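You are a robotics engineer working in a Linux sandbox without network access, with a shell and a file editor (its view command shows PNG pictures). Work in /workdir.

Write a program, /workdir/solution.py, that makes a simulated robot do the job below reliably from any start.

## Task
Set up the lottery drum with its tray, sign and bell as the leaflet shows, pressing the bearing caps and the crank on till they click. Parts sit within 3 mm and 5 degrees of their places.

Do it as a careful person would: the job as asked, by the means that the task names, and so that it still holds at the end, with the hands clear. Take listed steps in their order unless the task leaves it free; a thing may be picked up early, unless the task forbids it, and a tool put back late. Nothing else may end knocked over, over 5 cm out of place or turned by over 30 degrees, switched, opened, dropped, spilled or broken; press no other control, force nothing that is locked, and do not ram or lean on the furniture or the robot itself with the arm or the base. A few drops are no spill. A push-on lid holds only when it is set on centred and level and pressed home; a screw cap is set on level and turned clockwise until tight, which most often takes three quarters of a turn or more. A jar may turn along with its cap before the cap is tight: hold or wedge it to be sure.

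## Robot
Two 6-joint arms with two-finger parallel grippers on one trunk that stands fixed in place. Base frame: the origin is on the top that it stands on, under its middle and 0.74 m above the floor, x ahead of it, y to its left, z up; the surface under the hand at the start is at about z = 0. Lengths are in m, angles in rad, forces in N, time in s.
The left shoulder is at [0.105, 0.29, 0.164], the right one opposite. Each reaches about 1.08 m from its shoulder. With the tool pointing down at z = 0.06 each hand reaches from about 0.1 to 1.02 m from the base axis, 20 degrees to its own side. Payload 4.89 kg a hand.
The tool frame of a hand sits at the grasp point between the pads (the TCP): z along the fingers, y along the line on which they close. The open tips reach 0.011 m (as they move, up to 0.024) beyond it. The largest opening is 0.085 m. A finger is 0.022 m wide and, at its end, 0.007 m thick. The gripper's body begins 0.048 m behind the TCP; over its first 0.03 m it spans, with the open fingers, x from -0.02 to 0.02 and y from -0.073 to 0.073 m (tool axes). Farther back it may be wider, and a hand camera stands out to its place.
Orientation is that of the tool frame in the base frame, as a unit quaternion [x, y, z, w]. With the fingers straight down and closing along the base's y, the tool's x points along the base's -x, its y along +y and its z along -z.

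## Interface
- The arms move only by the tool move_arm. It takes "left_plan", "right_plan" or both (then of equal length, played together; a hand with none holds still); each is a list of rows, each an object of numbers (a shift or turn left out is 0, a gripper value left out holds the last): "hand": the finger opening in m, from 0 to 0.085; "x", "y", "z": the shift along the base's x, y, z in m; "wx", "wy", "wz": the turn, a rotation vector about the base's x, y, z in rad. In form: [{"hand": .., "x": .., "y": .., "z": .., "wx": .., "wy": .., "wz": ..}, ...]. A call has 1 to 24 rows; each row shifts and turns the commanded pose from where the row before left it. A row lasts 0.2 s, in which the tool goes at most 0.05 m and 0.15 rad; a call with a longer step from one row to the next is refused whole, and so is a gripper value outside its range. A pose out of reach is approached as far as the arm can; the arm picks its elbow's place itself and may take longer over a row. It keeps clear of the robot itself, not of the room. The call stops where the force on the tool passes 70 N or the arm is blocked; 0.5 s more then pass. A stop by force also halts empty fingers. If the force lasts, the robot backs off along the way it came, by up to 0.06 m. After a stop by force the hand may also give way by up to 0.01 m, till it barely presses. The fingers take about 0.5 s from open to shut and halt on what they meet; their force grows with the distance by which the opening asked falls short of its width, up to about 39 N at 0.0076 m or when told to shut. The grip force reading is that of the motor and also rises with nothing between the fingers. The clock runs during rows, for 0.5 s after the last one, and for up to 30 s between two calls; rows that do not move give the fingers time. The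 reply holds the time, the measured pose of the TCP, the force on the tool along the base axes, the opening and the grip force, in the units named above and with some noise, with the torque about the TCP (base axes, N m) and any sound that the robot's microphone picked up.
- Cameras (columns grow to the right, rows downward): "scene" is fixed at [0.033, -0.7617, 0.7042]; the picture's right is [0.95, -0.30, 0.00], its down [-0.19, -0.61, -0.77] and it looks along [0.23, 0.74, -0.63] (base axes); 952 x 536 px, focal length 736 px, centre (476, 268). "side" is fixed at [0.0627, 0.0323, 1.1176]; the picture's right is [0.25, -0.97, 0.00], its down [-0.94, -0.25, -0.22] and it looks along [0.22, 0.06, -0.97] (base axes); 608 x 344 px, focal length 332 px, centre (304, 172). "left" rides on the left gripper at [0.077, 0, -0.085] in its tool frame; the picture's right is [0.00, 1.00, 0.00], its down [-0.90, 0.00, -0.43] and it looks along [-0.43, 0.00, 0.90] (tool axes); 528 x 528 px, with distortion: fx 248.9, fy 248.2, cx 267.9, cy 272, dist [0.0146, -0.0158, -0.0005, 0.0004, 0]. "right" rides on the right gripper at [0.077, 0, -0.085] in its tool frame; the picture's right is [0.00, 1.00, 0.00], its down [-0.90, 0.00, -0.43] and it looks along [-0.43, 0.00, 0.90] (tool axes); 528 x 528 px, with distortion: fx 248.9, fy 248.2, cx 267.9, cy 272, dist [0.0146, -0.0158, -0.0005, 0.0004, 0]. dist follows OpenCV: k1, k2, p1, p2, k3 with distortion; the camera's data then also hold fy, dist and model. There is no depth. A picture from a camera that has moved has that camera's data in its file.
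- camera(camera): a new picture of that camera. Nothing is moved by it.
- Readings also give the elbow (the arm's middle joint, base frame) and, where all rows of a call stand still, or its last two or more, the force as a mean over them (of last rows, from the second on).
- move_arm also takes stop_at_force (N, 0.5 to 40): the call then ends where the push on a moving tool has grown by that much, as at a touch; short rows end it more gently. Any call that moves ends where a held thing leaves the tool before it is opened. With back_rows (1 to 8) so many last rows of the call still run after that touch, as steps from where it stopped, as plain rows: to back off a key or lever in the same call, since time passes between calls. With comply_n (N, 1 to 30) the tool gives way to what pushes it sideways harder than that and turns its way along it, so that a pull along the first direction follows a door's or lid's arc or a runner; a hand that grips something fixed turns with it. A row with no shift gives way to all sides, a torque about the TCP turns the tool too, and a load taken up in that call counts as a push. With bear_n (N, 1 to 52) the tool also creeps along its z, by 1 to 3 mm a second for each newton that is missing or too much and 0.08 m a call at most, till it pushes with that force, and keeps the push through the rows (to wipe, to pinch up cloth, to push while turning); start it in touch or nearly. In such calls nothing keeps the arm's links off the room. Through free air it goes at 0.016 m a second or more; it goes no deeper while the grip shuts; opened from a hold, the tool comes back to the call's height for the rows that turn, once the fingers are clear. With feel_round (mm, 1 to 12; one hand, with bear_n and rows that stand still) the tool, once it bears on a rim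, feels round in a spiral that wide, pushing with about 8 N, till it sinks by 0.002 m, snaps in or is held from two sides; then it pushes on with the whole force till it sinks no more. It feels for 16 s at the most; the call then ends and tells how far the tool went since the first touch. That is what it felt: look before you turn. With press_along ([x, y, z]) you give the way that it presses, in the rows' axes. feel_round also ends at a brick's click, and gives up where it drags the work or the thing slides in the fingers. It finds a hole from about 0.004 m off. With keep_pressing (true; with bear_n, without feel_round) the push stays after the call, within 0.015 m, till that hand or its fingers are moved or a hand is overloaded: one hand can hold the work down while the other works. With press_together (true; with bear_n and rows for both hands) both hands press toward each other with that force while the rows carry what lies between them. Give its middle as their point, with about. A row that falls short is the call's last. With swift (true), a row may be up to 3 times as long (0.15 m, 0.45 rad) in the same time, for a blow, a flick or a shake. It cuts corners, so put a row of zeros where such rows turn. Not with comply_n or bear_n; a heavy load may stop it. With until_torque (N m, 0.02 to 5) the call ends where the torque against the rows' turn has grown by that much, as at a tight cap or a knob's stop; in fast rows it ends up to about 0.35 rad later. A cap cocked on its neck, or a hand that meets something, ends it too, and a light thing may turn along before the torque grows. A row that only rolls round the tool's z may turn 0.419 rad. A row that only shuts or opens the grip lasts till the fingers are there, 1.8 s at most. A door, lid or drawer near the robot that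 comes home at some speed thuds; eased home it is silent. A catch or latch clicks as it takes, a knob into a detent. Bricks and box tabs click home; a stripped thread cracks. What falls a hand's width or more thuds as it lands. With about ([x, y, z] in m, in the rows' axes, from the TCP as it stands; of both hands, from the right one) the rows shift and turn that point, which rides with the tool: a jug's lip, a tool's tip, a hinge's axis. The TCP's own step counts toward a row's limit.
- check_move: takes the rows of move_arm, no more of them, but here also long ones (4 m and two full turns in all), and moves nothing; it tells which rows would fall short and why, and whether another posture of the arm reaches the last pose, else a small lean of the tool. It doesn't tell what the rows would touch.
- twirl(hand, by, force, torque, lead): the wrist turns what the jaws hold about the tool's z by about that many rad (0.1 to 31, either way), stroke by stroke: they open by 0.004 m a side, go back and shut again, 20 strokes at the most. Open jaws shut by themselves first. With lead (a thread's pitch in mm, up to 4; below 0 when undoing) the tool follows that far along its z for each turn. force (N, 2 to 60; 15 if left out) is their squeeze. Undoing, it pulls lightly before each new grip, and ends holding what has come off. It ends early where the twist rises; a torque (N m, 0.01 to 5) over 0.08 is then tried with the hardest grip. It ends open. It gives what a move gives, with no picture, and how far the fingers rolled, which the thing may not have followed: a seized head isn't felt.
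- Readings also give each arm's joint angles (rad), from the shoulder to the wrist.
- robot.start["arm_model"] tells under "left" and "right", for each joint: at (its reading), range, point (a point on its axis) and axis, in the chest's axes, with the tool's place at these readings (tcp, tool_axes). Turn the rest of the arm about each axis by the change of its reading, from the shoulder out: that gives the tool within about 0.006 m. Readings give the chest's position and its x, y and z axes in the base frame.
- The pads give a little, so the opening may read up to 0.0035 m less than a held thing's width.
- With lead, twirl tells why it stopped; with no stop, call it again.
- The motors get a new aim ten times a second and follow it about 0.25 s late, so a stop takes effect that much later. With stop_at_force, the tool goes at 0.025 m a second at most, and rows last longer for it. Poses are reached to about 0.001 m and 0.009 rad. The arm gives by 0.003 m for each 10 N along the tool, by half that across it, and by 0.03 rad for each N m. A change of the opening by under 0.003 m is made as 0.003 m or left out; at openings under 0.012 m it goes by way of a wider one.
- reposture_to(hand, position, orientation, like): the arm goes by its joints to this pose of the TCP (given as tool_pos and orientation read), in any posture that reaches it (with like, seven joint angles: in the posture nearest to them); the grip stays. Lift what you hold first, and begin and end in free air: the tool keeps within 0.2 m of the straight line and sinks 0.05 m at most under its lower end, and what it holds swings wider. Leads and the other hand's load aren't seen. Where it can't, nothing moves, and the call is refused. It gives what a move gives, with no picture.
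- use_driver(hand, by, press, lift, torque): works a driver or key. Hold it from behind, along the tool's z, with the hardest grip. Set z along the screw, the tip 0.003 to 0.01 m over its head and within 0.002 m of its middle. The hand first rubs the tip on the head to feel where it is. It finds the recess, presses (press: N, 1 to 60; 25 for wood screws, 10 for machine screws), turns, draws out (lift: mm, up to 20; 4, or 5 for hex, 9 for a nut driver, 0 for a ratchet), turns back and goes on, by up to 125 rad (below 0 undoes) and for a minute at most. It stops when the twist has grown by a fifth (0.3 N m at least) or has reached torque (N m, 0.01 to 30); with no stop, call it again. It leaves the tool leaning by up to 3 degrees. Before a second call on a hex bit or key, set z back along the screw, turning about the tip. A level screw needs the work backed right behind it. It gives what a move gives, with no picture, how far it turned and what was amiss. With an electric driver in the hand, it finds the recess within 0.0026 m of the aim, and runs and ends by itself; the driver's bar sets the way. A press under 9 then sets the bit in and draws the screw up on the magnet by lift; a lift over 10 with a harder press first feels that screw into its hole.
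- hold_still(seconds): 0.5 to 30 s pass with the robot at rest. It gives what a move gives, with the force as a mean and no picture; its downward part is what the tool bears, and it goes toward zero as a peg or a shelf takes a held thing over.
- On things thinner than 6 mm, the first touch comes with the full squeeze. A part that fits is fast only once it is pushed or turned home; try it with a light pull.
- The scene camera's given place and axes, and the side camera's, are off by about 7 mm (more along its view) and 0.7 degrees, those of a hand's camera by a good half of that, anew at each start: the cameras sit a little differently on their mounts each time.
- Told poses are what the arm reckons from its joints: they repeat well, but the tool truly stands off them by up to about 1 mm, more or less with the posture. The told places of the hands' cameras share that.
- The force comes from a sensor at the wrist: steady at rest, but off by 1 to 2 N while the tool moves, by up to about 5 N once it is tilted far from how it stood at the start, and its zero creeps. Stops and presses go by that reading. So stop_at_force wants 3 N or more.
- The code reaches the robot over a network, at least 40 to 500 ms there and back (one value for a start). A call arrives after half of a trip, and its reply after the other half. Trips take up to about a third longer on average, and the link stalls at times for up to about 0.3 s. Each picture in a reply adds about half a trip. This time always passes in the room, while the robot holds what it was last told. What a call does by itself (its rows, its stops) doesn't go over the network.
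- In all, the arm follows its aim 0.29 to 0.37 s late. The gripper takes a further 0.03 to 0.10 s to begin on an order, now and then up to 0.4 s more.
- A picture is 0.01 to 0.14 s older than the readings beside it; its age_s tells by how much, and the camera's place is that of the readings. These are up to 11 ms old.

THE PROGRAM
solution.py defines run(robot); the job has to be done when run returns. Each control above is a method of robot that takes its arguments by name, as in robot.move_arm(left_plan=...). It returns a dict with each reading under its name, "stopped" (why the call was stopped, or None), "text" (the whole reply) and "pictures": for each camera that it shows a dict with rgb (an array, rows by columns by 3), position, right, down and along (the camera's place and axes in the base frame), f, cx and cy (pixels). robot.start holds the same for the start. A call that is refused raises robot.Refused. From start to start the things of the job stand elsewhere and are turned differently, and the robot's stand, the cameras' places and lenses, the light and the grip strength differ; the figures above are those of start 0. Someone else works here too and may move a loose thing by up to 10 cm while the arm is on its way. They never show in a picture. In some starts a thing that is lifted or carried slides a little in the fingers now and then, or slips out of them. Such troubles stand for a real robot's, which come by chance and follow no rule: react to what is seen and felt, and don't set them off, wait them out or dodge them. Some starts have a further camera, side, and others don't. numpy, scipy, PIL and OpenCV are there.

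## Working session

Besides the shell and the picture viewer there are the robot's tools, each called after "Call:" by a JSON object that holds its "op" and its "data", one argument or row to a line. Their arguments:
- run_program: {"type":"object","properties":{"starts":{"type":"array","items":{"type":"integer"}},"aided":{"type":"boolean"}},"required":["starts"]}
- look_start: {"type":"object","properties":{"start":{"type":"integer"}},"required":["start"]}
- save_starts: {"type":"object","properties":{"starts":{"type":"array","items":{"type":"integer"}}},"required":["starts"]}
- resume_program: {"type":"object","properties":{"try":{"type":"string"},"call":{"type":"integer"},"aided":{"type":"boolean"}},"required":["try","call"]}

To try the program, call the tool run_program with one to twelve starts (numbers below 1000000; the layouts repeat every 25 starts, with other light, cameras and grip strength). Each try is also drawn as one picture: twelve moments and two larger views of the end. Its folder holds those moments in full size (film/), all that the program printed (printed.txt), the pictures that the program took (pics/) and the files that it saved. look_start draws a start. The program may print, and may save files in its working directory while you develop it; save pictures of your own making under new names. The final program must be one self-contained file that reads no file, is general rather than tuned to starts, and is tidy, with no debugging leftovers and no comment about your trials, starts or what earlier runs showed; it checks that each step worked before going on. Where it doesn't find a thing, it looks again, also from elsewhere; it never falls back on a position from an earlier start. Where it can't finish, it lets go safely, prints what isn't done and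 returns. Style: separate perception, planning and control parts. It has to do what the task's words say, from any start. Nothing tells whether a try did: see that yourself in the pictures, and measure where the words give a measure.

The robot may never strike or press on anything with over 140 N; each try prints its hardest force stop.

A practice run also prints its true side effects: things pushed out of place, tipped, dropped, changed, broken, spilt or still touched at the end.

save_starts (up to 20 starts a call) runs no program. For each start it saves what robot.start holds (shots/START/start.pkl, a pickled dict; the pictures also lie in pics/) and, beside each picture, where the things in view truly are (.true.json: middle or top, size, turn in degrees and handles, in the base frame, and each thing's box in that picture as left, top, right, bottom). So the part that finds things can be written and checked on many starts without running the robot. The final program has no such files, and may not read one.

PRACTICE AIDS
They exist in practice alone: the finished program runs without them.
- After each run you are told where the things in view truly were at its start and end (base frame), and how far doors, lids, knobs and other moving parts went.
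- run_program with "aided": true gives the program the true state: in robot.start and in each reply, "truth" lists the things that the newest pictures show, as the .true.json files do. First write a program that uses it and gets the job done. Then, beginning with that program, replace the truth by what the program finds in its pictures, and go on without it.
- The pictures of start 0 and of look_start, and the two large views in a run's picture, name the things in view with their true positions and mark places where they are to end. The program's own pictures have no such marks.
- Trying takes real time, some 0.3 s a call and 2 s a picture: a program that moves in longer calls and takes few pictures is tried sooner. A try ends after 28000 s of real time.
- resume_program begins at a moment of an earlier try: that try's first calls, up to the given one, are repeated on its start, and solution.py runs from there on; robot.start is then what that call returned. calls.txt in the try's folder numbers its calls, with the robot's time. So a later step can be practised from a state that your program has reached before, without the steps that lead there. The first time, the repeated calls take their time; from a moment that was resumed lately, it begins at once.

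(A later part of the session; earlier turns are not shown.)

```bash
cd /workdir && cat tmp/rdev.py; cat exp/trace.py; ls runs | tail -8; grep -n "" runs/035_start150/trace.txt | sed -n '1,140p' | cut -c1-200
```

```text
exec(open('/workdir/tmp/pdev.py').read())
for f in 'e_planning f_control g_lookout h_fitter i_job'.split(): exec(compile(open(f'/workdir/src/{f}.py').read(),f,'exec'))
import os
def rundir(r,s=None): return glob.glob('/workdir/runs/%03d_start%s'%(r,'*' if s is None else s))[0]
class Run:
    def __init__(s,r,st=None):
        s.d=rundir(r,st); s.L=pickle.load(open(s.d+'/views.pkl','rb')); s.files={}
        for h in HANDS:
            fs=sorted(glob.glob(s.d+'/pics/*_%s.json'%h),key=lambda f:int(os.path.basename(f).split('_')[0])); ks=[k for k in s.L if k[1]==h]
            if len(fs)!=len(ks): fs=fs[-len(ks):]
            s.files.update(zip(ks,fs))
    def key(s,n): return next(k for k in s.L if k[0]==n)
    def view(s,n,mount=None):
        k=s.key(n) if not isinstance(n,tuple) else n; l=s.L[k]; f=s.files[k]; j=json.load(open(f)); j['rgb']=cv2.imread(f[:-5]+'.png')[...,::-1].copy()
        v=mkview(dict(read=l['read'],hand=k[1],pic=j,tag=k),{k[1]:l['mount'] if mount is None else mount}); v.l=l
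        v.scene=Scene(); v.scene.poses=dict(l['poses']); v.scene.holders=dict(l['holders'])
        return v
def six(D): return np.r_[D[:3,3]*1000,Rotation.from_matrix(D[:3,:3]).as_rotvec()/DEG].round(1)
import pickle,time,traceback,os
np.set_printoptions(precision=2,suppress=True,linewidth=200)
NAMES={'lottery drum base':'base','drum post':'post','prize sign':'sign','post rack':'rack','ball tray':'tray','bearing cap':'cap','hand bell':'bell','lottery drum':'drum','drum crank':'crank','lottery drum leaflet':'leaflet'}
KNOWN={'text','pictures','truth','clock','chest position','chest axes'}|{h+'_'+k for h in HANDS for k in('tool_pos','orientation','wrist_force','moment','width','gripper_force','joint angles','elbow')}
def heading(pose): return np.arctan2(pose[1,0],pose[0,0])
def six(D): return np.r_[D[:3,3]*1000,Rotation.from_matrix(D[:3,:3]).as_rotvec()/DEG].round(1)
def brief(r):
    return ' | '.join((a+': '+str(b))[:260] for a,b in r.items() if a not in KNOWN and b and 'joints allow' not in a and 'mean force' not in a and not a.startswith('stopped in')).replace("the force on the tool changed by as much as was asked; the commanded pose now lies on the row's line, as far along as the tool got",'force')
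class G: limit=4200; cpu=1400; wall=5000; w0=time.time(); n=0; clock=0; last=[]; job=None; depth=0; pics=0; t0=time.process_time()
_print=print
def say(*a):
    with open('trace.txt','a') as f: _print('%4d %4.0fs'%(G.n,G.clock)+' '*G.depth,*a,file=f)
def print(*a): say('PRINT',*a); _print('%d %.0fs'%(G.n,G.clock),*a)
class Spy:
    def __init__(s,robot): s.r=robot; s.start=robot.start; s.Refused=robot.Refused
    def __getattr__(s,k):
        f=getattr(s.r,k)
        def g(**kw):
            if G.clock>G.limit or time.process_time()-G.t0>G.cpu or time.time()-G.w0>G.wall: raise RuntimeError('time limit')
            G.n+=1; r=f(**kw); G.clock=r.get('clock',G.clock)
            if k=='camera':
                G.pics+=1; G.last=[t for t in r.get('truth') or [] if isinstance(t,dict) and 'centre' in t]
            if k=='move_arm' and (r['stopped'] and not(kw.get('stop_at_force')==6 and 'as much as was asked' in r['stopped'] and len(kw.get('left_plan') or kw['right_plan'])>13) or r.get('heard') or 'bear_n' in kw):
                say('  >',{a:b for a,b in kw.items() if 'plan' not in a and a!='press_along'},brief(r),*[np.array(r[h+'_wrist_force']) for h in HANDS if h+'_plan' in kw])
            return r
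        return g
def truth(*kinds):
    sc=G.job.scene; B=inverse(sc.poses['base'])
    for t in G.last:
        if NAMES.get(t['name']) in kinds: say('  truth',NAMES[t['name']],(place(B,t['centre'])*1000).round(1),'yaw',round(wrap(t['yaw']*DEG-heading(sc.poses['base']))/DEG,1),'tilt',t['tilt'],t['foot_top_z'])
def arg(a):
    if isinstance(a,str): return a
    if isinstance(a,Carry): return '%s w%.0f/%.0f slant %.0f cost %.2f'%(a.hand,a.grasp.width*1e3,a.opening*1e3,slant(a.target@a.grasp.tool)/DEG,a.cost)
    if isinstance(a,np.ndarray): return str((a[:3,3] if a.ndim==2 else a).round(3))+(' %.0fdeg'%(heading(a)/DEG) if a.ndim==2 else '')
    if isinstance(a,(float,np.floating)): return '%.3f'%a
    return ''
def wrap_method(cls,name,before=True,after=None):
    f=getattr(cls,name)
    def g(s,*a,**k):
        if before: say(name,*filter(None,map(arg,a)))
        G.depth+=1
        try: r=f(s,*a,**k)
        except Trouble as e:
            say('! %s: %s'%(name,e)); raise
        finally: G.depth-=1
        if after: after(s,r,*a)
        return r
    setattr(cls,name,g)
def wrap_func(name,after):
    f=globals()[name]
    def g(*a,**k):
        t=time.process_time(); r=f(*a,**k); after(r,time.process_time()-t,*a); return r
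    globals()[name]=g
_measure=Lookout.measure
def measure(s,name,views):
    old=s.scene.poses[name]; shape=kind_of(name).shape
    try: _measure(s,name,views)
    finally:
        say('  measured',name,six(inverse(old)@s.scene.poses[name]),np.round(likeness(shape,s.scene.poses[name],views,s.scene.bodies(name)),2))
        if name=='base': truth('base')
Lookout.measure=measure
wrap_method(Lookout,'_safe_pans',False,lambda s,r,h,v: say('  safe pans',h,np.round(r,2))); wrap_method(Lookout,'find'); wrap_method(Lookout,'_closer',True,lambda s,r,*a: say('  closer %.2f'%r[0],arg(r[1])))
LOG={}
_view=Pilot.view
def view(s,hand,picture=None):
    v=_view(s,hand,picture); v.n=G.n
    if hand not in HANDS: return v
    LOG[G.n,hand]=dict(hand=hand,read={k:x for k,x in s.arms.reading.items() if k not in('pictures','truth','arm_model')},mount=s.mounts[hand].copy(),poses=dict(s.scene.poses),holders=dict(s.scene.holders),loads={h:l and (l.name,l.pose,l.gripped,tuple(l.grasp),l.target) for h,l in s.loads.items()},truth=G.last)
    return v
Pilot.view=view
wrap_method(Lookout,'_search',False,lambda s,r,name,views,*a_: say('  search',name,len(views),*['%.2f%s'%(a,arg(b)) for a,b in r[:4]]))
wrap_method(Lookout,'look_at',False,lambda s,r,p,*a: say('  looked at',p.round(2),'from',r.eye.round(2)))
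wrap_method(Lookout,'_calibrate',False,lambda s,r,h,e: say('  mount',h,six(s.pilot.mounts[h])))
_shows=Lookout.shows
def shows(s,name,views):
    r=_shows(s,name,views)
    if r<0.55 or s.scene.holders[name]: say('  shows',name,round(r,2),round(likeness(kind_of(name).shape,s.scene.poses[name],views,s.scene.bodies(name))[1],2))
    if s.scene.holders[name]: truth(name.split()[0])
    return r
Lookout.shows=shows
wrap_method(Lookout,'drum_roll',False,lambda s,r,*a:(say('  drum roll',round(r/DEG,1)),truth('drum','crank')))
for m in 'pick set_down seat press_cap press_crank turn_drum shove'.split(): wrap_method(Fitter,m)
wrap_method(Pilot,'go_over',False); wrap_method(Pilot,'shun'); wrap_method(Pilot,'go_to_best',False)
_track=Fitter._track
def track(s,hand,views):
    t=time.process_time(); r=_track(s,hand,views); new=s.pilot.loads[hand]; T=s.arms.pose(hand)
    if new:
        c=place(T@new.pose,new.shape.centre)
        tr=[(((np.array(t['centre'])-c)*1000).round(1),t['tilt']) for t in G.last if NAMES.get(t['name'])==new.name.split()[0] and np.linalg.norm(c-t['centre'])<0.04]
        say('  slid',six(new.pose@inverse(new.gripped))[:3],'w %.1f'%(s.arms.opening(hand)*1e3),'truth-model',*tr,'%.1fs'%(time.process_time()-t))
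    return r
Fitter._track=track
wrap_func('between_pads',lambda r,t,*a: say('  between fingers %.2f'%r))
def inseat(s,hand):
    l=s.pilot.loads[hand]; return (place(inverse(s.scene.poses['base'])@s.arms.pose(hand)@l.pose,(0,0,0))-STEPS[l.name].seat[:3,3])*1000
def _pecked(s,r,hand,rel,out):
    l=s.pilot.loads[hand]; say('  peck',((rel-STEPS[l.name].seat)[:2,3]*1000).round(1),'-> %.1f'%(r*1000),inseat(s,hand).round(1)[:2],'F',(s.arms.force(hand)@s.scene.poses['base'][:3,:3]).round(1))
wrap_method(Fitter,'_peck',False,_pecked)
wrap_method(Fitter,'_slide_in',False)
wrap_method(Fitter,'_push_on',False,lambda s,r,*a: say('  home',r))
def _crept(s,r,hand,step,zero,stand):
    B=G.job.scene.poses['base'][:3,:3]
    say('  crept %.1f'%(step@B[:,0]*1000),inseat(G.job.fitter,hand).round(1),'F',((s.force(hand)-zero)@B).round(1),'helper',((s.pose(OTHER[hand])-stand)[:3,3]@B*1000).round(1),'w %.1f'%(s.opening(hand)*1e3))
wrap_method(Arms,'creep',False,_crept)
wrap_func('plan_carry',lambda r,t,*a: t>3 and say('  plan_carry',r and arg(r),'%.1fs'%t))
wrap_func('plan_relay',lambda r,t,*a: say('  plan_relay',r and arg(r),'%.1fs'%t))
wrap_func('plan_shove',lambda r,t,*a: say('  plan_shove',r and (r.hand,r.way,r.pushing),'%.1fs'%t))
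wrap_func('hatch_contrasts',lambda r,t,*a: say('  hatch',r))
wrap_method(Lookout,'_right_way_up',False,lambda s,r,name,pose,views: say('  way up %.2f -> %.2f'%(pose[2,2],r[2,2])))
wrap_func('plan_stroke',lambda r,t,*a: say('  stroke',r and (r.hand,round(r.angle/DEG)),'%.1fs'%t))
wrap_func('search_roll',lambda r,t,*a: say('  roll score %.2f %.1fs'%(r[0],t)))
def save(tag):
    j=G.job; sc=j.scene
    say('== checkpoint',tag,'cpu %.0f'%(time.process_time()-G.t0),'pics',G.pics)
    pickle.dump(dict(n=G.n,scene=vars(sc),mounts=j.pilot.mounts,aim=j.arms.aim,clicked=j.clicked,loads={h:l and (l.name,l.pose,l.gripped,tuple(l.grasp),l.target) for h,l in j.pilot.loads.items()}),open('%04d.pkl'%G.n,'wb'))
_persist=Job.persist
def persist(s,title,action):
    save('before '+title); return _persist(s,title,action)
Job.persist=persist
_init=Job.__init__
RESUME=None
def init(s,robot):
    _init(s,robot); G.job=s
    if RESUME:
        D=pickle.load(open(RESUME,'rb')); G.n=D['n']; vars(s.scene).update(D['scene']); s.pilot.mounts,s.arms.aim,s.clicked=D['mounts'],D['aim'],D['clicked']
        s.pilot.loads={h:l and Load(kind_of(l[0]).shape,l[1],l[2],l[0],Grasp(*l[3]),l[4]) for h,l in D['loads'].items()}; s.lookout.uncalibrated.clear()
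        s.lookout.survey=lambda:None
Job.__init__=init
_run=run
def run(robot):
    try: _run(Spy(robot))
    except RuntimeError as e: print(e)
    except Exception: print(traceback.format_exc())
    pickle.dump(LOG,open('views.pkl','wb'))
    print('END %d calls %.0fs cpu %.0f'%(G.n,G.clock,time.process_time()-G.t0),'pics',G.pics)
031_start46
031_start71
032_start165
033_start165
034_start165
035_start150
035_start153
035_start162
1:   3    2s   safe pans left [-0.47  3.14]
2:   3    2s   safe pans right [-0.03  3.14]
3:   9    9s   looked at [ 0.4  -0.2   0.02] from [ 0.33 -0.2   0.44]
4:  14   18s   looked at [0.35 0.3  0.02] from [0.35 0.3  0.45]
5:  14   18s find base
6:  14   18s    search base 7 0.77[ 0.41  0.01 -0.  ] -82deg 0.26[ 0.41  0.01 -0.  ] 99deg 0.21[0.41 0.02 0.  ] 167deg 0.17[0.41 0.01 0.  ] 0deg
7:  25   38s   mount right [ 1.7  1.3 -2.3 -0.2  0.   0.1]
8:  38   62s   mount left [ 1.3 -0.7 -1.6  0.1  0.2 -0.2]
9:  38   62s find rack
10:  38   62s    search rack 13 0.86[ 0.43  0.29 -0.  ] 29deg 0.86[ 0.43  0.29 -0.  ] 29deg 0.40[ 0.43  0.29 -0.  ] 54deg 0.35[0.44 0.29 0.  ] -176deg
11:  38   62s find drum
12:  38   62s    search drum 13 0.78[ 0.45 -0.2   0.07] -88deg 0.78[ 0.45 -0.2   0.07] -88deg 0.23[ 0.45 -0.2   0.07] -61deg 0.18[ 0.45 -0.2   0.07] 118deg
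13:  38   62s find bell
14:  38   62s    search bell 13 0.78[ 0.35 -0.35 -0.  ] -180deg 0.78[ 0.35 -0.35 -0.  ] 73deg 0.76[ 0.35 -0.35 -0.  ] 29deg
15:  38   62s find tray
16:  38   62s    search tray 13 0.76[ 0.19 -0.05 -0.  ] -178deg 0.76[ 0.19 -0.05 -0.  ] -178deg 0.35[ 0.19 -0.06 -0.  ] 92deg 0.30[ 0.19 -0.05 -0.  ] 133deg
17:  38   62s find crank
18:  38   62s    search crank 13 0.84[ 0.32 -0.2   0.01] -60deg 0.35[ 0.34 -0.22  0.01] -86deg 0.32[ 0.28 -0.21  0.01] -22deg 0.20[0.19 0.05 0.01] -180deg
19:  38   62s find cap 1
20:  38   62s    search cap 1 13 0.95[ 0.18  0.06 -0.  ] 87deg 0.95[ 0.18  0.06 -0.  ] 87deg 0.91[0.27 0.34 0.  ] 53deg 0.91[0.27 0.34 0.  ] 53deg
21:  38   62s find cap 2
22:  38   62s    search cap 2 13 0.91[0.27 0.34 0.  ] 53deg 0.91[0.27 0.34 0.  ] 53deg 0.42[0.27 0.34 0.  ] 14deg 0.40[ 0.54 -0.04 -0.  ] 96deg
23:  38   62s   plan_shove ('left', array([-0.02,  0.02,  0.  ]), False) 2.1s
24:  40   94s shove crank
25:  49  116s find crank
26:  54  123s    looked at [ 0.31 -0.24  0.02] from [ 0.3  -0.24  0.37]
27:  54  123s    search crank 1 0.84[ 0.36 -0.23  0.01] -56deg 0.35[ 0.34 -0.23  0.01] -30deg 0.33[ 0.38 -0.23  0.01] -163deg 0.28[ 0.41 -0.29  0.01] 116deg
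28:  54  123s  _closer crank [ 0.36 -0.23  0.01] -56deg
29:  58  130s     looked at [ 0.36 -0.26  0.01] from [ 0.29 -0.3   0.26]
30:  62  137s     looked at [ 0.36 -0.26  0.01] from [ 0.22 -0.18  0.23]
31:  67  150s     looked at [ 0.36 -0.26  0.01] from [ 0.44 -0.26  0.26]
32:  67  150s     search crank 3 0.83[ 0.36 -0.23  0.01] -56deg 0.40[ 0.34 -0.22  0.01] -36deg 0.35[ 0.41 -0.29  0.01] 124deg 0.27[ 0.38 -0.24  0.01] 171deg
33:  67  150s     way up -0.00 -> -0.00
34:  67  150s    closer 0.83 [ 0.36 -0.23  0.01] -56deg
35:  67  150s PRINT crank drag [-21.  21.   0.] went [ 48. -20.   0.]
36:  67  150s   plan_shove ('left', array([-0.07,  0.  ,  0.  ]), True) 2.0s
37:  67  150s shove crank
38:  79  195s find crank
39:  82  198s    looked at [ 0.29 -0.26  0.02] from [ 0.29 -0.27  0.37]
40:  82  198s    search crank 1 0.86[ 0.36 -0.23  0.01] -94deg 0.41[ 0.38 -0.24  0.01] -110deg 0.32[ 0.38 -0.24  0.01] 151deg 0.31[ 0.34 -0.2   0.01] -62deg
41:  82  198s  _closer crank [ 0.36 -0.23  0.01] -94deg
42:  86  205s     looked at [ 0.34 -0.25  0.01] from [ 0.3  -0.32  0.26]
43:  90  212s     looked at [ 0.34 -0.25  0.01] from [ 0.34 -0.16  0.28]
44:  94  220s     looked at [ 0.34 -0.25  0.01] from [ 0.18 -0.25  0.22]
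45:  94  220s     search crank 3 0.84[ 0.36 -0.22  0.01] -95deg 0.37[ 0.38 -0.24  0.01] -114deg 0.35[ 0.36 -0.3   0.01] 85deg 0.30[ 0.34 -0.2   0.01] -62deg
46:  94  220s     way up 0.00 -> 0.00
47:  94  220s    closer 0.84 [ 0.36 -0.22  0.01] -95deg
48:  94  220s PRINT crank push [-70.   0.   0.] went [-21.  10.  -0.]
49:  94  220s pick crank left w24/44 slant 15 cost 1.97
50: 100  240s    measured crank [-0.2  0.   0.5 -0.   0.4  0. ] [0.84 1.  ]
51: 106  249s    between fingers 0.83
52: 109  254s set_down left [ 0.24 -0.17  0.01] -90deg
53: 112  259s    slid [0. 0. 0.] w 24.0 truth-model (array([ 0.3, -0.7,  0.1]), 91) 0.2s
54: 115  269s    slid [0. 0. 0.] w 24.0 truth-model (array([-0.8,  0.1,  0.2]), 91) 0.4s
55: 117  275s    > {'stop_at_force': 4} stopped: stopped in row 11 (left hand): force [-0.2  0.3  1.3]
56: 119  278s find crank
57: 122  282s    looked at [ 0.21 -0.2   0.02] from [ 0.21 -0.2   0.37]
58: 122  282s    search crank 1 0.88[ 0.24 -0.17  0.01] -90deg 0.36[ 0.21 -0.16  0.01] -59deg 0.35[ 0.24 -0.19  0.01] 150deg 0.26[ 0.25 -0.22  0.01] 124deg
59: 122  282s  _closer crank [ 0.24 -0.17  0.01] -90deg
60: 126  288s     looked at [ 0.21 -0.2   0.01] from [ 0.14 -0.24  0.26]
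61: 130  294s     looked at [ 0.21 -0.2   0.01] from [ 0.29 -0.16  0.28]
62: 136  308s     looked at [ 0.21 -0.2   0.01] from [ 0.08 -0.12  0.23]
63: 136  308s     search crank 3 0.83[ 0.24 -0.17  0.01] -90deg 0.38[ 0.22 -0.16  0.01] -67deg 0.32[ 0.24 -0.19  0.01] 149deg 0.28[ 0.24 -0.25  0.01] 94deg
64: 136  308s     way up 0.00 -> 0.00
65: 136  308s    closer 0.83 [ 0.24 -0.17  0.01] -90deg
66: 136  308s PRINT crank grip (12, 0, 0) 24 off [-1. -1.  0.]
67: 136  308s  ! go_over: there is no free way for the right hand
68: 136  308s  ! go_over: there is no free way for the right hand
69: 136  308s  ! go_over: there is no free way for the right hand
70: 136  308s  ! go_over: there is no free way for the right hand
71: 140  348s pick crank left w38/58 slant 0 cost 1.40
72: 147  363s    measured crank [-0.1  0.  -0.8 -0.  -0.6  0. ] [0.79 1.  ]
73: 153  372s    between fingers 0.75
74: 156  377s set_down left [ 0.24 -0.17  0.01] -90deg
75: 159  379s    slid [0. 0. 0.] w 39.9 truth-model (array([ 1.1, -0.9,  0.5]), 91) 0.2s
76: 162  390s    slid [0. 0. 0.] w 39.9 truth-model (array([ 0.6, -1. ,  0.1]), 90) 0.5s
77: 164  395s    > {'stop_at_force': 4} stopped: stopped in row 11 (left hand): force [-1.3  0.8  1.3]
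78: 166  399s find crank
79: 171  408s    looked at [ 0.21 -0.2   0.02] from [ 0.22 -0.2   0.37]
80: 171  408s    search crank 1 0.85[ 0.24 -0.17  0.01] -90deg 0.35[ 0.21 -0.16  0.01] -59deg 0.35[ 0.24 -0.2   0.01] 149deg 0.29[ 0.23 -0.19  0.01] 180deg
81: 171  408s  _closer crank [ 0.24 -0.17  0.01] -90deg
82: 177  420s     looked at [ 0.21 -0.2   0.01] from [ 0.29 -0.2   0.26]
83: 181  430s     looked at [ 0.21 -0.2   0.01] from [ 0.18 -0.13  0.26]
84: 185  439s     looked at [ 0.21 -0.2   0.01] from [ 0.17 -0.27  0.26]
85: 185  439s     search crank 3 0.83[ 0.24 -0.17  0.01] -90deg 0.36[ 0.24 -0.26  0.01] 90deg 0.31[ 0.25 -0.19  0.01] 150deg 0.29[ 0.21 -0.16  0.01] -61deg
86: 185  439s     way up -0.00 -> -0.00
87: 185  439s    closer 0.83 [ 0.24 -0.17  0.01] -90deg
88: 185  439s PRINT crank grip (37, 0, -46.0) 38 off [ 1. -0.  0.]
89: 185  439s   plan_shove ('right', array([ 0.03, -0.01,  0.  ]), False) 2.0s
90: 187  455s shove cap 1
91: 195  473s    > {'stop_at_force': 4} stopped: stopped in row 23 (right hand): force [-0.8 -1.2  3.8]
92: 198  479s find cap 1
93: 203  484s    looked at [0.21 0.05 0.02] from [0.13 0.05 0.37]
94: 203  484s    search cap 1 1 0.98[0.21 0.05 0.  ] 87deg 0.95[0.21 0.05 0.02] -93deg 0.81[0.2  0.05 0.01] 87deg 0.80[0.22 0.05 0.01] -93deg
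95: 203  484s  _closer cap 1 [0.21 0.05 0.  ] 87deg
96: 207  491s     looked at [0.21 0.05 0.01] from [0.2  0.05 0.26]
97: 211  497s     looked at [0.21 0.05 0.01] from [ 0.07 -0.03  0.23]
98: 217  506s     looked at [0.21 0.05 0.01] from [0.07 0.13 0.23]
99: 217  506s     search cap 1 3 0.95[0.21 0.05 0.  ] 87deg 0.91[0.21 0.05 0.02] 87deg 0.75[0.2  0.05 0.01] 87deg 0.74[0.22 0.05 0.01] -93deg
100: 217  506s     way up 1.00 -> 1.00
101: 217  506s    closer 0.95 [0.21 0.05 0.  ] 87deg
102: 217  506s PRINT cap 1 drag [29. -8.  0.] went [27. -7.  0.]
103: 217  506s   plan_shove ('left', array([0.03, 0.  , 0.  ]), True) 1.9s
104: 219  522s shove cap 1
105: 228  540s find cap 1
106: 233  547s    looked at [0.24 0.05 0.02] from [0.23 0.06 0.37]
107: 233  547s    search cap 1 1 0.96[0.23 0.05 0.  ] -90deg 0.93[0.23 0.05 0.02] 90deg 0.78[0.23 0.05 0.02] 30deg 0.74[0.31 0.09 0.04] 133deg
108: 233  547s  _closer cap 1 [0.23 0.05 0.  ] -90deg
109: 237  555s     looked at [0.23 0.05 0.01] from [0.23 0.06 0.26]
110: 241  562s     looked at [0.23 0.05 0.01] from [ 0.16 -0.06  0.25]
111: 245  571s     looked at [0.23 0.05 0.01] from [ 0.34 -0.03  0.25]
112: 245  571s     search cap 1 3 0.95[0.23 0.05 0.  ] 90deg 0.91[0.23 0.05 0.02] 90deg 0.71[0.24 0.05 0.01] -90deg 0.70[0.22 0.05 0.01] 90deg
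113: 245  571s     way up 1.00 -> 1.00
114: 245  571s    closer 0.95 [0.23 0.05 0.  ] 90deg
115: 245  571s PRINT cap 1 push [30.  0.  0.] went [27.  1.  0.]
116: 247  585s pick cap 1 right w19/39 slant 0 cost 1.77
117: 253  597s    measured cap 1 [ 0.6  0.   0.  -0.   0.   0.4] [0.98 1.  ]
118: 259  605s    between fingers 0.91
119: 262  610s set_down right [ 0.18  0.08 -0.  ] 90deg
120: 265  613s    slid [0. 0. 0.] w 18.9 truth-model (array([-0.2,  0. ,  0.2]), 0) 0.1s
121: 268  623s    slid [0. 0. 0.] w 18.9 truth-model (array([-0.3, -0.4,  0.1]), 0) 0.2s
122: 270  628s    > {'stop_at_force': 4} stopped: stopped in row 11 (right hand): force [0.4 0.2 0.5]
123: 272  632s find cap 1
124: 275  634s    looked at [0.18 0.08 0.02] from [0.18 0.   0.37]
125: 275  634s    search cap 1 1 0.98[0.18 0.08 0.  ] -91deg 0.94[0.18 0.08 0.02] -91deg 0.87[0.18 0.08 0.02] -180deg 0.86[0.18 0.06 0.02] -171deg
126: 275  634s  _closer cap 1 [0.18 0.08 0.  ] -91deg
127: 279  641s     looked at [0.18 0.08 0.01] from [0.18 0.07 0.26]
128: 283  647s     looked at [0.18 0.08 0.01] from [ 0.18 -0.08  0.23]
129: 287  654s     looked at [0.18 0.08 0.01] from [ 0.32 -0.    0.23]
130: 287  654s     search cap 1 3 0.97[ 0.18  0.08 -0.  ] -90deg 0.93[0.18 0.08 0.02] 90deg 0.70[0.19 0.08 0.01] -91deg 0.69[0.17 0.08 0.01] 89deg
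131: 287  654s     way up 1.00 -> 1.00
132: 287  654s    closer 0.97 [ 0.18  0.08 -0.  ] -90deg
133: 287  654s PRINT cap 1 grip (-16, 0, 11) 19 off [ 1.  0. -0.]
134: 287  654s   plan_carry left w30/50 slant 30 cost 3.82 3.7s
135: 289  673s pick post 1 left w30/50 slant 30 cost 3.82
136: 294  682s    measured post 1 [-0.9  0.7 -0.   0.   0.   2.5] [0.84 0.89]
137: 300  691s    between fingers 0.78
138: 303  697s set_down left [0.16 0.22 0.01] -90deg
139: 305  699s     > {} stopped: stopped in row 5 (left hand): the held thing left the tool; the commanded pose is now the measured one [-3.7 -0.3 -1.2]
140: 305  699s   ! go_over: the hand lost its hold
```

```bash
cd /workdir && cat src/f_control.py
```

```text
# =============================================================================
# Control
# =============================================================================

ROW_KEYS = ("x", "y", "z", "wx", "wy", "wz")
MOST_ROWS, LONGEST_ROW, WIDEST_TURN = 24, 0.045, 0.14
GIVE = 0.15 * MM  # for each newton across the tool; along it the arm gives twice as much


class Trouble(Exception):
    """A step has not gone as it should."""


class Misfit(Trouble):
    """A held part will not go into its place, so it may lie askew in the fingers."""


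class Arms:
    """Moves the arms and keeps their readings and the poses that they were last told."""

    def __init__(self, robot):
        self.robot = robot
        self.reading = robot.start
        self.aim = {hand: self.pose(hand) for hand in HANDS}
        self.clicks = 0

    def pose(self, hand):
        rotation = Rotation.from_quat(self.reading[hand + "_orientation"]).as_matrix()
        return frame(rotation, self.reading[hand + "_tool_pos"])

    def joints(self, hand):
        exact = joints_for(hand, self.pose(hand))
        told = np.delete(self.reading[hand + "_joint angles"], 2)
        return exact if exact is not None and np.abs(exact - told).max() < 0.05 else told

    def force(self, hand):
        return np.array(self.reading[hand + "_wrist_force"])

    def opening(self, hand):
        return float(np.clip(self.reading[hand + "_width"], 0, WIDEST))

    def picture(self, hand):
        return self.robot.camera(camera=hand)["pictures"][hand]

    def _rows(self, hand, poses):
        steps = [np.r_[b[:3, 3] - a[:3, 3], rotation_between(a, b)] for a, b in zip([self.aim[hand]] + poses, poses)]
        return [dict(zip(ROW_KEYS, map(float, step))) for step in steps]

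    def short_of(self, hand, poses):
        """The first pose on a way that the robot says it would not get to, or None."""
        picked = [poses[k] for k in np.unique(np.linspace(0, len(poses) - 1, MOST_ROWS).astype(int))]
        try:
            answer = self.robot.check_move(**{hand + "_plan": self._rows(hand, picked)})
        except self.robot.Refused:
            return None
        row = re.search(r"row (\d+)", answer.get(hand + " hand would fall short", ""))
        return picked[int(row.group(1)) - 1] if row else None

    def play(self, plans, opening=None, **options):
        """Takes each hand through its list of poses, a row for each.  Tells why it stopped early, if it did."""
        rows = {hand: self._rows(hand, poses) for hand, poses in plans.items()}
        for hand in rows:
            if opening is not None:
                rows[hand][0]["hand"] = float(opening)
        for start in range(0, max(map(len, rows.values())), MOST_ROWS):
            call = {hand + "_plan": rows[hand][start:start + MOST_ROWS] for hand in rows}
            try:
                self.reading = self.robot.move_arm(**call, **options)
            except self.robot.Refused as refusal:
                self.aim.update({hand: self.pose(hand) for hand in plans})
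                raise Trouble(f"a move was refused ({refusal})") from None
            self.clicks += bool(re.search("snap|click", str(self.reading.get("heard"))))
            if self.reading["stopped"]:
                self.aim.update({hand: self.pose(hand) for hand in plans})
                if "left the tool" in self.reading["stopped"]:
                    raise Trouble("the hand lost its hold")
                return self.reading["stopped"]
        self.aim.update({hand: poses[-1] for hand, poses in plans.items()})
        return None

    def follow(self, hand, poses, rooms, opening=None):
        """Goes along a planned way, the slower the less room there is."""
        picked, last = [], self.aim[hand]
        for index, pose in enumerate(poses):
            if index + 1 < len(poses):
                distance, angle = gap(last, poses[index + 1])
                share = np.clip(rooms[max(0, index - 2):index + 5].min() / FAR, 0.3, 1.0)
                if distance < share * LONGEST_ROW and angle < share * WIDEST_TURN:
                    continue
            picked += rows_to(last, pose, LONGEST_ROW)
            last = pose
        self._arrive(hand, self.play({hand: picked}, opening))

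    def straight(self, hand, target, step=0.02, opening=None):
        """Goes straight to a pose through free air."""
        self._arrive(hand, self.play({hand: rows_to(self.aim[hand], target, step)}, opening))

    def _arrive(self, hand, stopped):
        distance, angle = gap(self.aim[hand], self.pose(hand))
        if distance > 1.5 * MM or angle > 0.7 * DEG:
            self.aim[hand] = self.pose(hand)
        if stopped or distance > 6 * MM or angle > 3 * DEG:
            raise Trouble(f"the {hand} hand did not get there ({stopped or 'it fell short'})")

    def feel(self, hand, target, force, step=0.004):
        """Goes straight toward a pose until it is pushed back with a force.  Tells whether it was."""
        return bool(self.play({hand: rows_to(self.aim[hand], target, step)}, stop_at_force=force))

    def set_fingers(self, hand, opening):
        self.play({hand: [self.aim[hand]] * 2}, opening)

    def rest(self, hand):
        self.play({hand: [self.aim[hand]] * 2})

    def settle(self, hand, target, point=(0, 0, 0)):
        """Nudges the hand until a point that it carries reads where a pose of the tool would have it."""
        for _ in range(3):
            pose = self.pose(hand)
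            miss = np.linalg.norm(place(target, point) - place(pose, point))
            if miss < 0.3 * MM and gap(target, pose)[1] < 0.3 * DEG:
                return
            if self.play({hand: [target @ inverse(pose) @ self.aim[hand]] * 2}):
                raise Trouble(f"the {hand} hand was stopped")

    def nudge(self, ways, rows=1):
        """Shifts hands from wherever the robot is holding them, also against a push."""
        self.play({hand: [shift(*way * (row + 1) / rows) @ self.aim[hand] for row in range(rows)]
                   for hand, way in ways.items()})
        self.aim.update({hand: self.pose(hand) for hand in ways})

    def bear(self, hand, way, force):
        """Pushes along a way with a force."""
        self.play({hand: [self.aim[hand]] * 5}, bear_n=float(force), press_along=list(map(float, way)))
        self.aim[hand] = self.pose(hand)

    def creep(self, hand, step, zero, stand):
        """Shifts a hand by a step and gives way to what pushes it sideways, while the other hand keeps to its stand."""
        way, push = unit(step), self.force(hand) - zero
        lag = stand[:3, 3] - self.pose(OTHER[hand])[:3, 3]
        self.nudge({hand: step + GIVE * (push - way * (push @ way)), OTHER[hand]: way * (lag @ way)})

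    def unload(self, zeros):
        """Lets hands give way until their forces read about as they did in free air."""
        for _ in range(4):
            pushes = {hand: self.force(hand) - zero for hand, zero in zeros.items()}
            if max(map(np.linalg.norm, pushes.values())) < 3:
                return
            alongs = {hand: self.pose(hand)[:3, 2] for hand in zeros}
            self.nudge({hand: GIVE * (push + alongs[hand] * (push @ alongs[hand])) for hand, push in pushes.items()}, 2)


def rows_to(start, end, step):
    distance, angle = gap(start, end)
    count = max(1, int(np.ceil(max(distance / step, angle / min(WIDEST_TURN, 5 * step)))))
    way, spin = end[:3, 3] - start[:3, 3], rotation_between(start, end)
    return [shift(*way * share) @ turn(spin * share, start[:3, 3]) @ start for share in np.arange(1, count + 1) / count]


# A held part: its pose in the tool's frame now and when it was gripped, and where it is meant to go.
Load = namedtuple("Load", "shape pose gripped name grasp target")
CRUISE = 0.21  # hands and loads travel above all parts


class Pilot:
    """Takes the hands and their loads from place to place on planned ways, and takes their pictures."""

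    def __init__(self, arms, scene):
        self.arms, self.scene = arms, scene
        self.loads = dict.fromkeys(HANDS)
        self.mounts = {hand: np.eye(4) for hand in HANDS}
        self.shunned = {hand: [] for hand in HANDS}  # postures that the robot has refused
        self.mishaps = {hand: [] for hand in HANDS}  # poses of the tool at which work has gone wrong
        self.early_pans = {}  # how far each arm may pan until it is known where the tall things stand
        self.leeway = 0.0

    def obstacles(self, *left_out):
        leaflet = self.scene.poses.get("leaflet")
        fixed = [] if leaflet is None else [(NEXT_PLACE, leaflet @ shift(y=-self.leeway)), (NEXT_STAND, leaflet)]
        return self.scene.bodies(*left_out) + fixed + [(MAST, SAME)]

    def space(self, hand, *left_out, alone=False, beside=None):
        """A hand's space without some things, with the other arm as it stands, in another posture, or away."""
        arms, other = self.arms, OTHER[hand]
        posture = arms.joints(other) if beside is None else beside
        arm = (None, WIDEST, None) if alone else (posture, arms.opening(other), self.loads[other])
        pans = free_pans(hand, arms.joints(hand)[0], self.obstacles())
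        pans = np.clip(pans, *self.early_pans.get(hand, pans))
        return Space(hand, self.scene.walls, self.obstacles(*left_out), *arm, pans,
                     self.shunned[hand], self.mishaps[hand])

    def spaces(self, *left_out):
        return {hand: self.space(hand, *left_out, alone=True) for hand in HANDS}

    def view(self, camera, picture=None):
        bodies = [(MAST, SAME)] + [(gripper(self.arms.opening(hand)), self.arms.pose(hand)) for hand in HANDS]
        balls = np.vstack([forward(hand, self.arms.joints(hand))[1][0] for hand in HANDS]), np.tile(BALL_RADII, 2)
        tool, mount = (self.arms.pose(camera), self.mounts[camera]) if camera in HANDS else (None, SAME)
        return View(picture or self.arms.picture(camera), tool, mount, bodies, balls, self.carried())

    def carried(self):
        return [(load.shape, self.arms.pose(hand) @ load.pose) for hand, load in self.loads.items() if load]

    def cruise(self, hand):
        """The height of the tool at which what hangs under it passes over everything."""
        load = self.loads[hand]
        if "leaflet" not in self.scene.poses:
            return 0.42
        return CRUISE + (place(load.pose, load.shape.corners)[:, 2].max() if load else 0.02)

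    def route(self, hand, joints, opening, beside=None):
        space = self.space(hand, beside=beside)
        return plan_route(space, self.arms.joints(hand), joints, opening, self.loads[hand], self.cruise(hand))

    def go_over(self, hand, goal, opening=None):
        """Takes a hand to a pose or to joint angles; where these are low, only as far as the top of the way down."""
        joints = goal if np.ndim(goal) == 1 else joints_for(hand, goal)
        width = max(self.arms.opening(hand), opening or 0)
        if opening is not None and self.space(hand).clearance(self.arms.joints(hand), width) > TRAVEL_MARGIN:
            width = opening
        for _ in range(4 if joints is not None else 0):
            route = self.route(hand, joints, width)
            if route is None:
                break
            poses, rooms = route
            barred = self.arms.short_of(hand, poses)
            if barred is None:
                aside = np.linalg.norm(poses[:, :2, 3] - poses[-1, :2, 3], axis=1) > 0.1 * MM
                heights = poses[:, 2, 3]
                sinking = np.append(np.diff(heights) < 0, True) & ~aside & (heights < self.cruise(hand) + 5 * MM)
                top = min(np.flatnonzero(~sinking).max(initial=-1) + 2, len(poses))
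                roomy = np.argmax(rooms[:top] > 8 * MM) if width > self.arms.opening(hand) + MM else 0
                if roomy:
                    self.arms.follow(hand, poses[:roomy + 1], rooms[:roomy + 1])
                return self.arms.follow(hand, poses[roomy:top], rooms[roomy:top], opening)
            self.shun(hand, barred)
        raise Trouble(f"there is no free way for the {hand} hand")

    def come_down(self, hand, goal):
        """Lowers a hand to a pose under it, ready to stop at a touch."""
        if gap(self.arms.aim[hand], goal)[0] < MM:
            return
        start = self.arms.aim[hand]
        if self.space(hand).room_along(between(start, goal), self.arms.opening(hand), self.loads[hand]) < -MM:
            raise Trouble(f"the way down is not free for the {hand} hand")
        if self.arms.feel(hand, goal, 8, 0.005):
            self.arms.straight(hand, start, 0.01)
            raise Trouble(f"the {hand} hand was stopped on its way down")

    def go(self, hand, goal, opening=None):
        self.go_over(hand, goal, opening)
        if np.ndim(goal) == 2:
            self.come_down(hand, goal)

    def shun(self, hand, pose):
        joints = joints_for(hand, pose)
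        if joints is not None:
            self.shunned[hand].append(joints)

    def park(self, hand, work=()):
        """Takes an arm to where it leaves the other room, also for going to some postures.  Tells whether it did."""
        arms, other, now = self.arms, OTHER[hand], self.arms.joints(hand)
        options, work = parks(self.space(hand)), np.vstack([arms.joints(other), *work])
        options = sorted(options, key=lambda option: np.abs(option - now) @ JOINT_LEVERS + max(option[0] - 0.45, 0))
        options = [now] * bool(arms.pose(hand)[2, 3] > 0.4) + options
        for postures in [np.vstack([work, sweep(work[0], work[-1])])] + [work] * 3:
            posture, room = plan_park(other, options, postures, WIDEST)
            if room < (-0.01 if postures is work else TRAVEL_MARGIN):
                continue
            options = [option for option in options if option is not posture]
            if self.route(other, work[-1], 0.0, posture) is not None:
                with contextlib.suppress(Trouble):
                    if posture is not now:
                        self.go(hand, posture)
                    return room > 4 * MM
        return False

    def make_way(self, hand, *tools):
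        """Parks the other arm so that this hand can get to some poses; this one goes first if it is in the way."""
        other, space = OTHER[hand], self.space(hand, alone=True)
        work = sorted(work_of(hand, *tools), key=lambda joints: space.clearance(joints, 0.0, self.loads[hand])[0])
        if not self.park(other, work) and work:
            wanted, _ = plan_park(hand, parks(self.space(other, alone=True)), work, WIDEST)
            self.park(hand, [] if wanted is None else [wanted])
            self.park(other, work)

    @contextlib.contextmanager
    def working_at(self, hand, tool):
        """Makes way for work at a pose, and keeps the pose in mind if the work goes wrong."""
        try:
            yield self.make_way(hand, tool)
        except Trouble:
            self.mishaps[hand].append(tool)
            raise

    def go_to_best(self, hands, poses, costs, opening=None, margin=0.6 * TRAVEL_MARGIN):
        """Takes one of some hands to the best of some poses that it can get to.  Gives that hand and pose."""
        spaces, widths = self.spaces(), {hand: max(self.arms.opening(hand), opening or 0) for hand in hands}
        options = [(cost + 0.3 * (self.arms.pose(hand)[2, 3] > 0.4), hand, pose) for hand in hands for cost, pose in
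                   rank_poses(spaces[hand], poses, costs, self.arms.joints(hand), widths[hand],
                              self.loads[hand], margin)]
        free = ((hand, pose) for _, hand, pose in sorted(options, key=first)
                if room_left(spaces, hand, work_of(hand, pose), widths[hand]) > margin)
        for hand, pose in itertools.islice(free, 4):
            with contextlib.suppress(Trouble):
                self.make_way(hand, pose)
                self.go(hand, pose, opening)
                return hand, pose
        raise Trouble("no hand can get there")
```

```bash
cd /workdir && grep -n "" runs/035_start150/trace.txt | sed -n '140,215p' | cut -c1-200
```

```text
140: 305  699s   ! go_over: the hand lost its hold
141: 305  699s  ! set_down: the hand lost its hold
142: 305  699s PRINT post 1 carry trouble the hand lost its hold
143: 306  700s PRINT The post 1 slipped out of the left hand.
144: 306  700s find post 1
145: 309  704s    looked at [0.47 0.22 0.02] from [0.47 0.22 0.37]
146: 309  704s    search post 1 1 0.41[0.46 0.25 0.03] -152deg 0.38[0.46 0.23 0.04] 11deg 0.37[0.47 0.24 0.04] 60deg 0.37[0.56 0.14 0.02] -90deg
147: 309  704s  _closer post 1 [0.46 0.25 0.03] -152deg
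148: 313  710s     looked at [0.43 0.29 0.03] from [0.51 0.16 0.22]
149: 317  718s     looked at [0.43 0.29 0.03] from [0.31 0.09 0.19]
150: 323  727s     looked at [0.43 0.29 0.03] from [0.43 0.06 0.19]
151: 323  727s     search post 1 3 0.21[0.42 0.29 0.03] 60deg 0.19[0.42 0.29 0.04] 54deg 0.19[0.46 0.25 0.02] 29deg 0.16[0.46 0.28 0.03] -29deg
152: 323  727s     way up 0.90 -> 0.90
153: 323  727s    closer 0.82 [0.45 0.25 0.03] 30deg
154: 323  727s PRINT post 1 no carry (0, 0, 5)
155: 323  727s PRINT post 1 no carry (0, 0, 48)
156: 323  727s PRINT post 1 no carry (0, 0, 72)
157: 323  727s   plan_shove ('left', array([-0.06, -0.04,  0.  ]), True) 6.7s
158: 323  727s shove post 1
159: 331  772s    > {'stop_at_force': 5} stopped: stopped in row 5 (left hand): force [-2.7  1.2  0.3]
160: 332  774s find post 1
161: 335  776s    looked at [0.43 0.26 0.02] from [0.42 0.26 0.37]
162: 335  776s    search post 1 1 0.47[0.44 0.25 0.04] -136deg 0.25[0.42 0.29 0.04] -3deg 0.22[0.56 0.15 0.02] 120deg 0.22[0.46 0.25 0.02] 28deg
163: 335  776s  _closer post 1 [0.44 0.25 0.04] -136deg
164: 339  784s     looked at [0.44 0.25 0.09] from [0.43 0.25 0.26]
165: 343  790s     looked at [0.44 0.25 0.09] from [0.41 0.15 0.25]
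166: 347  798s     looked at [0.44 0.25 0.09] from [0.5  0.14 0.23]
167: 347  798s     search post 1 3 0.21[0.44 0.24 0.03] -156deg 0.19[0.42 0.25 0.04] 114deg 0.18[0.44 0.24 0.03] -169deg 0.17[0.46 0.25 0.03] 30deg
168: 347  798s     way up 0.86 -> 0.86
169: 347  798s    closer 0.76 [0.44 0.24 0.03] 26deg
170: 347  798s PRINT post 1 push [-61. -35.   0.] went [-15.  -5.  -1.]
171: 347  798s   plan_shove ('left', array([-0.06, -0.04,  0.  ]), True) 5.0s
172: 347  798s shove post 1
173: 350  822s    shows rack 0.44 0.32
174: 355  835s    > {'stop_at_force': 5} stopped: stopped in row 8 (left hand): force [-0.5  0.6 -0.4]
175: 356  837s find post 1
176: 359  840s    looked at [0.4  0.25 0.02] from [0.44 0.18 0.37]
177: 359  840s    search post 1 1 0.56[0.43 0.24 0.03] -138deg 0.47[0.43 0.23 0.04] 30deg 0.33[0.41 0.24 0.04] 13deg 0.29[0.37 0.29 0.04] 164deg
178: 359  840s  _closer post 1 [0.43 0.24 0.03] -138deg
179: 363  847s     looked at [0.39 0.27 0.03] from [0.39 0.27 0.26]
180: 367  854s     looked at [0.39 0.27 0.03] from [0.39 0.12 0.23]
181: 371  861s     looked at [0.39 0.27 0.03] from [0.26 0.26 0.25]
182: 371  861s     search post 1 3 0.29[0.42 0.23 0.03] -151deg 0.22[0.4  0.28 0.04] 2deg 0.21[0.39 0.28 0.04] 50deg 0.18[0.38 0.25 0.03] 76deg
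183: 371  861s    closer 0.29 [0.42 0.23 0.03] -151deg
184: 371  861s  _closer post 1 [0.43 0.23 0.04] 30deg
185: 375  885s     looked at [0.43 0.23 0.09] from [0.42 0.24 0.26]
186: 379  892s     looked at [0.43 0.23 0.09] from [0.33 0.21 0.25]
187: 383  899s     looked at [0.43 0.23 0.09] from [0.4  0.13 0.25]
188: 383  899s     search post 1 3 0.31[0.39 0.29 0.04] 58deg 0.25[0.43 0.24 0.03] -150deg 0.24[0.4  0.31 0.04] -5deg 0.20[0.44 0.24 0.03] -122deg
189: 383  899s    closer 0.31 [0.39 0.29 0.04] 58deg
190: 386  917s    looked at [0.4  0.25 0.02] from [0.58 0.26 0.36]
191: 386  917s    search post 1 8 0.28[0.42 0.24 0.03] -151deg 0.24[0.4  0.28 0.04] 153deg 0.23[0.39 0.29 0.04] 120deg 0.19[0.39 0.28 0.04] 86deg
192: 386  917s  _closer post 1 [0.37 0.29 0.04] 164deg
193: 390  928s     looked at [0.37 0.29 0.09] from [0.37 0.28 0.26]
194: 394  936s     looked at [0.37 0.29 0.09] from [0.34 0.19 0.25]
195: 398  943s     looked at [0.37 0.29 0.09] from [0.26 0.31 0.25]
196: 398  943s     search post 1 3 0.29[0.38 0.28 0.04] 134deg 0.26[0.42 0.23 0.03] -153deg 0.24[0.38 0.29 0.04] 13deg 0.18[0.39 0.27 0.03] 60deg
197: 398  943s    closer 0.29 [0.38 0.28 0.04] 134deg
198: 398  943s  _closer post 1 [0.56 0.15 0.02] 161deg
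199: 402  972s     looked at [0.56 0.15 0.07] from [0.48 0.15 0.26]
200: 406  982s     looked at [0.56 0.15 0.07] from [0.52 0.26 0.25]
201: 410  989s     looked at [0.56 0.15 0.07] from [0.57 0.06 0.25]
202: 410  989s     search post 1 3 0.43[0.43 0.23 0.04] 42deg 0.36[0.43 0.23 0.04] -163deg 0.23[0.44 0.24 0.04] 76deg 0.16[0.46 0.25 0.02] 29deg
203: 410  989s     way up 1.00 -> 1.00
204: 410  989s    closer 0.43 [0.43 0.23 0.04] 42deg
205: 410  989s  _closer post 1 [0.44 0.15 0.04] 5deg
206: 414 1012s     looked at [0.44 0.15 0.09] from [0.51 0.19 0.26]
207: 418 1020s     looked at [0.44 0.15 0.09] from [0.41 0.22 0.26]
208: 422 1028s     looked at [0.44 0.15 0.09] from [0.38 0.11 0.26]
209: 422 1028s     search post 1 3 0.29[0.43 0.23 0.04] 34deg 0.28[0.42 0.23 0.04] -166deg 0.26[0.43 0.24 0.03] -148deg 0.20[0.41 0.23 0.04] 166deg
210: 422 1028s     way up 0.73 -> 0.73
211: 422 1028s    closer 0.42 [0.43 0.24 0.04] 35deg
212: 425 1048s    looked at [0.35 0.3  0.02] from [0.27 0.3  0.37]
213: 425 1048s    search post 1 18 0.32[0.43 0.23 0.03] -140deg 0.31[0.38 0.27 0.04] 103deg 0.24[0.4  0.26 0.04] 2deg 0.16[0.39 0.27 0.03] 59deg
214: 428 1056s    looked at [0.48 0.37 0.02] from [0.48 0.37 0.37]
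215: 428 1056s    search post 1 19 0.26[0.38 0.28 0.04] 74deg 0.21[0.39 0.31 0.03] 15deg 0.21[0.43 0.24 0.03] -154deg 0.18[0.44 0.24 0.03] -120deg
```

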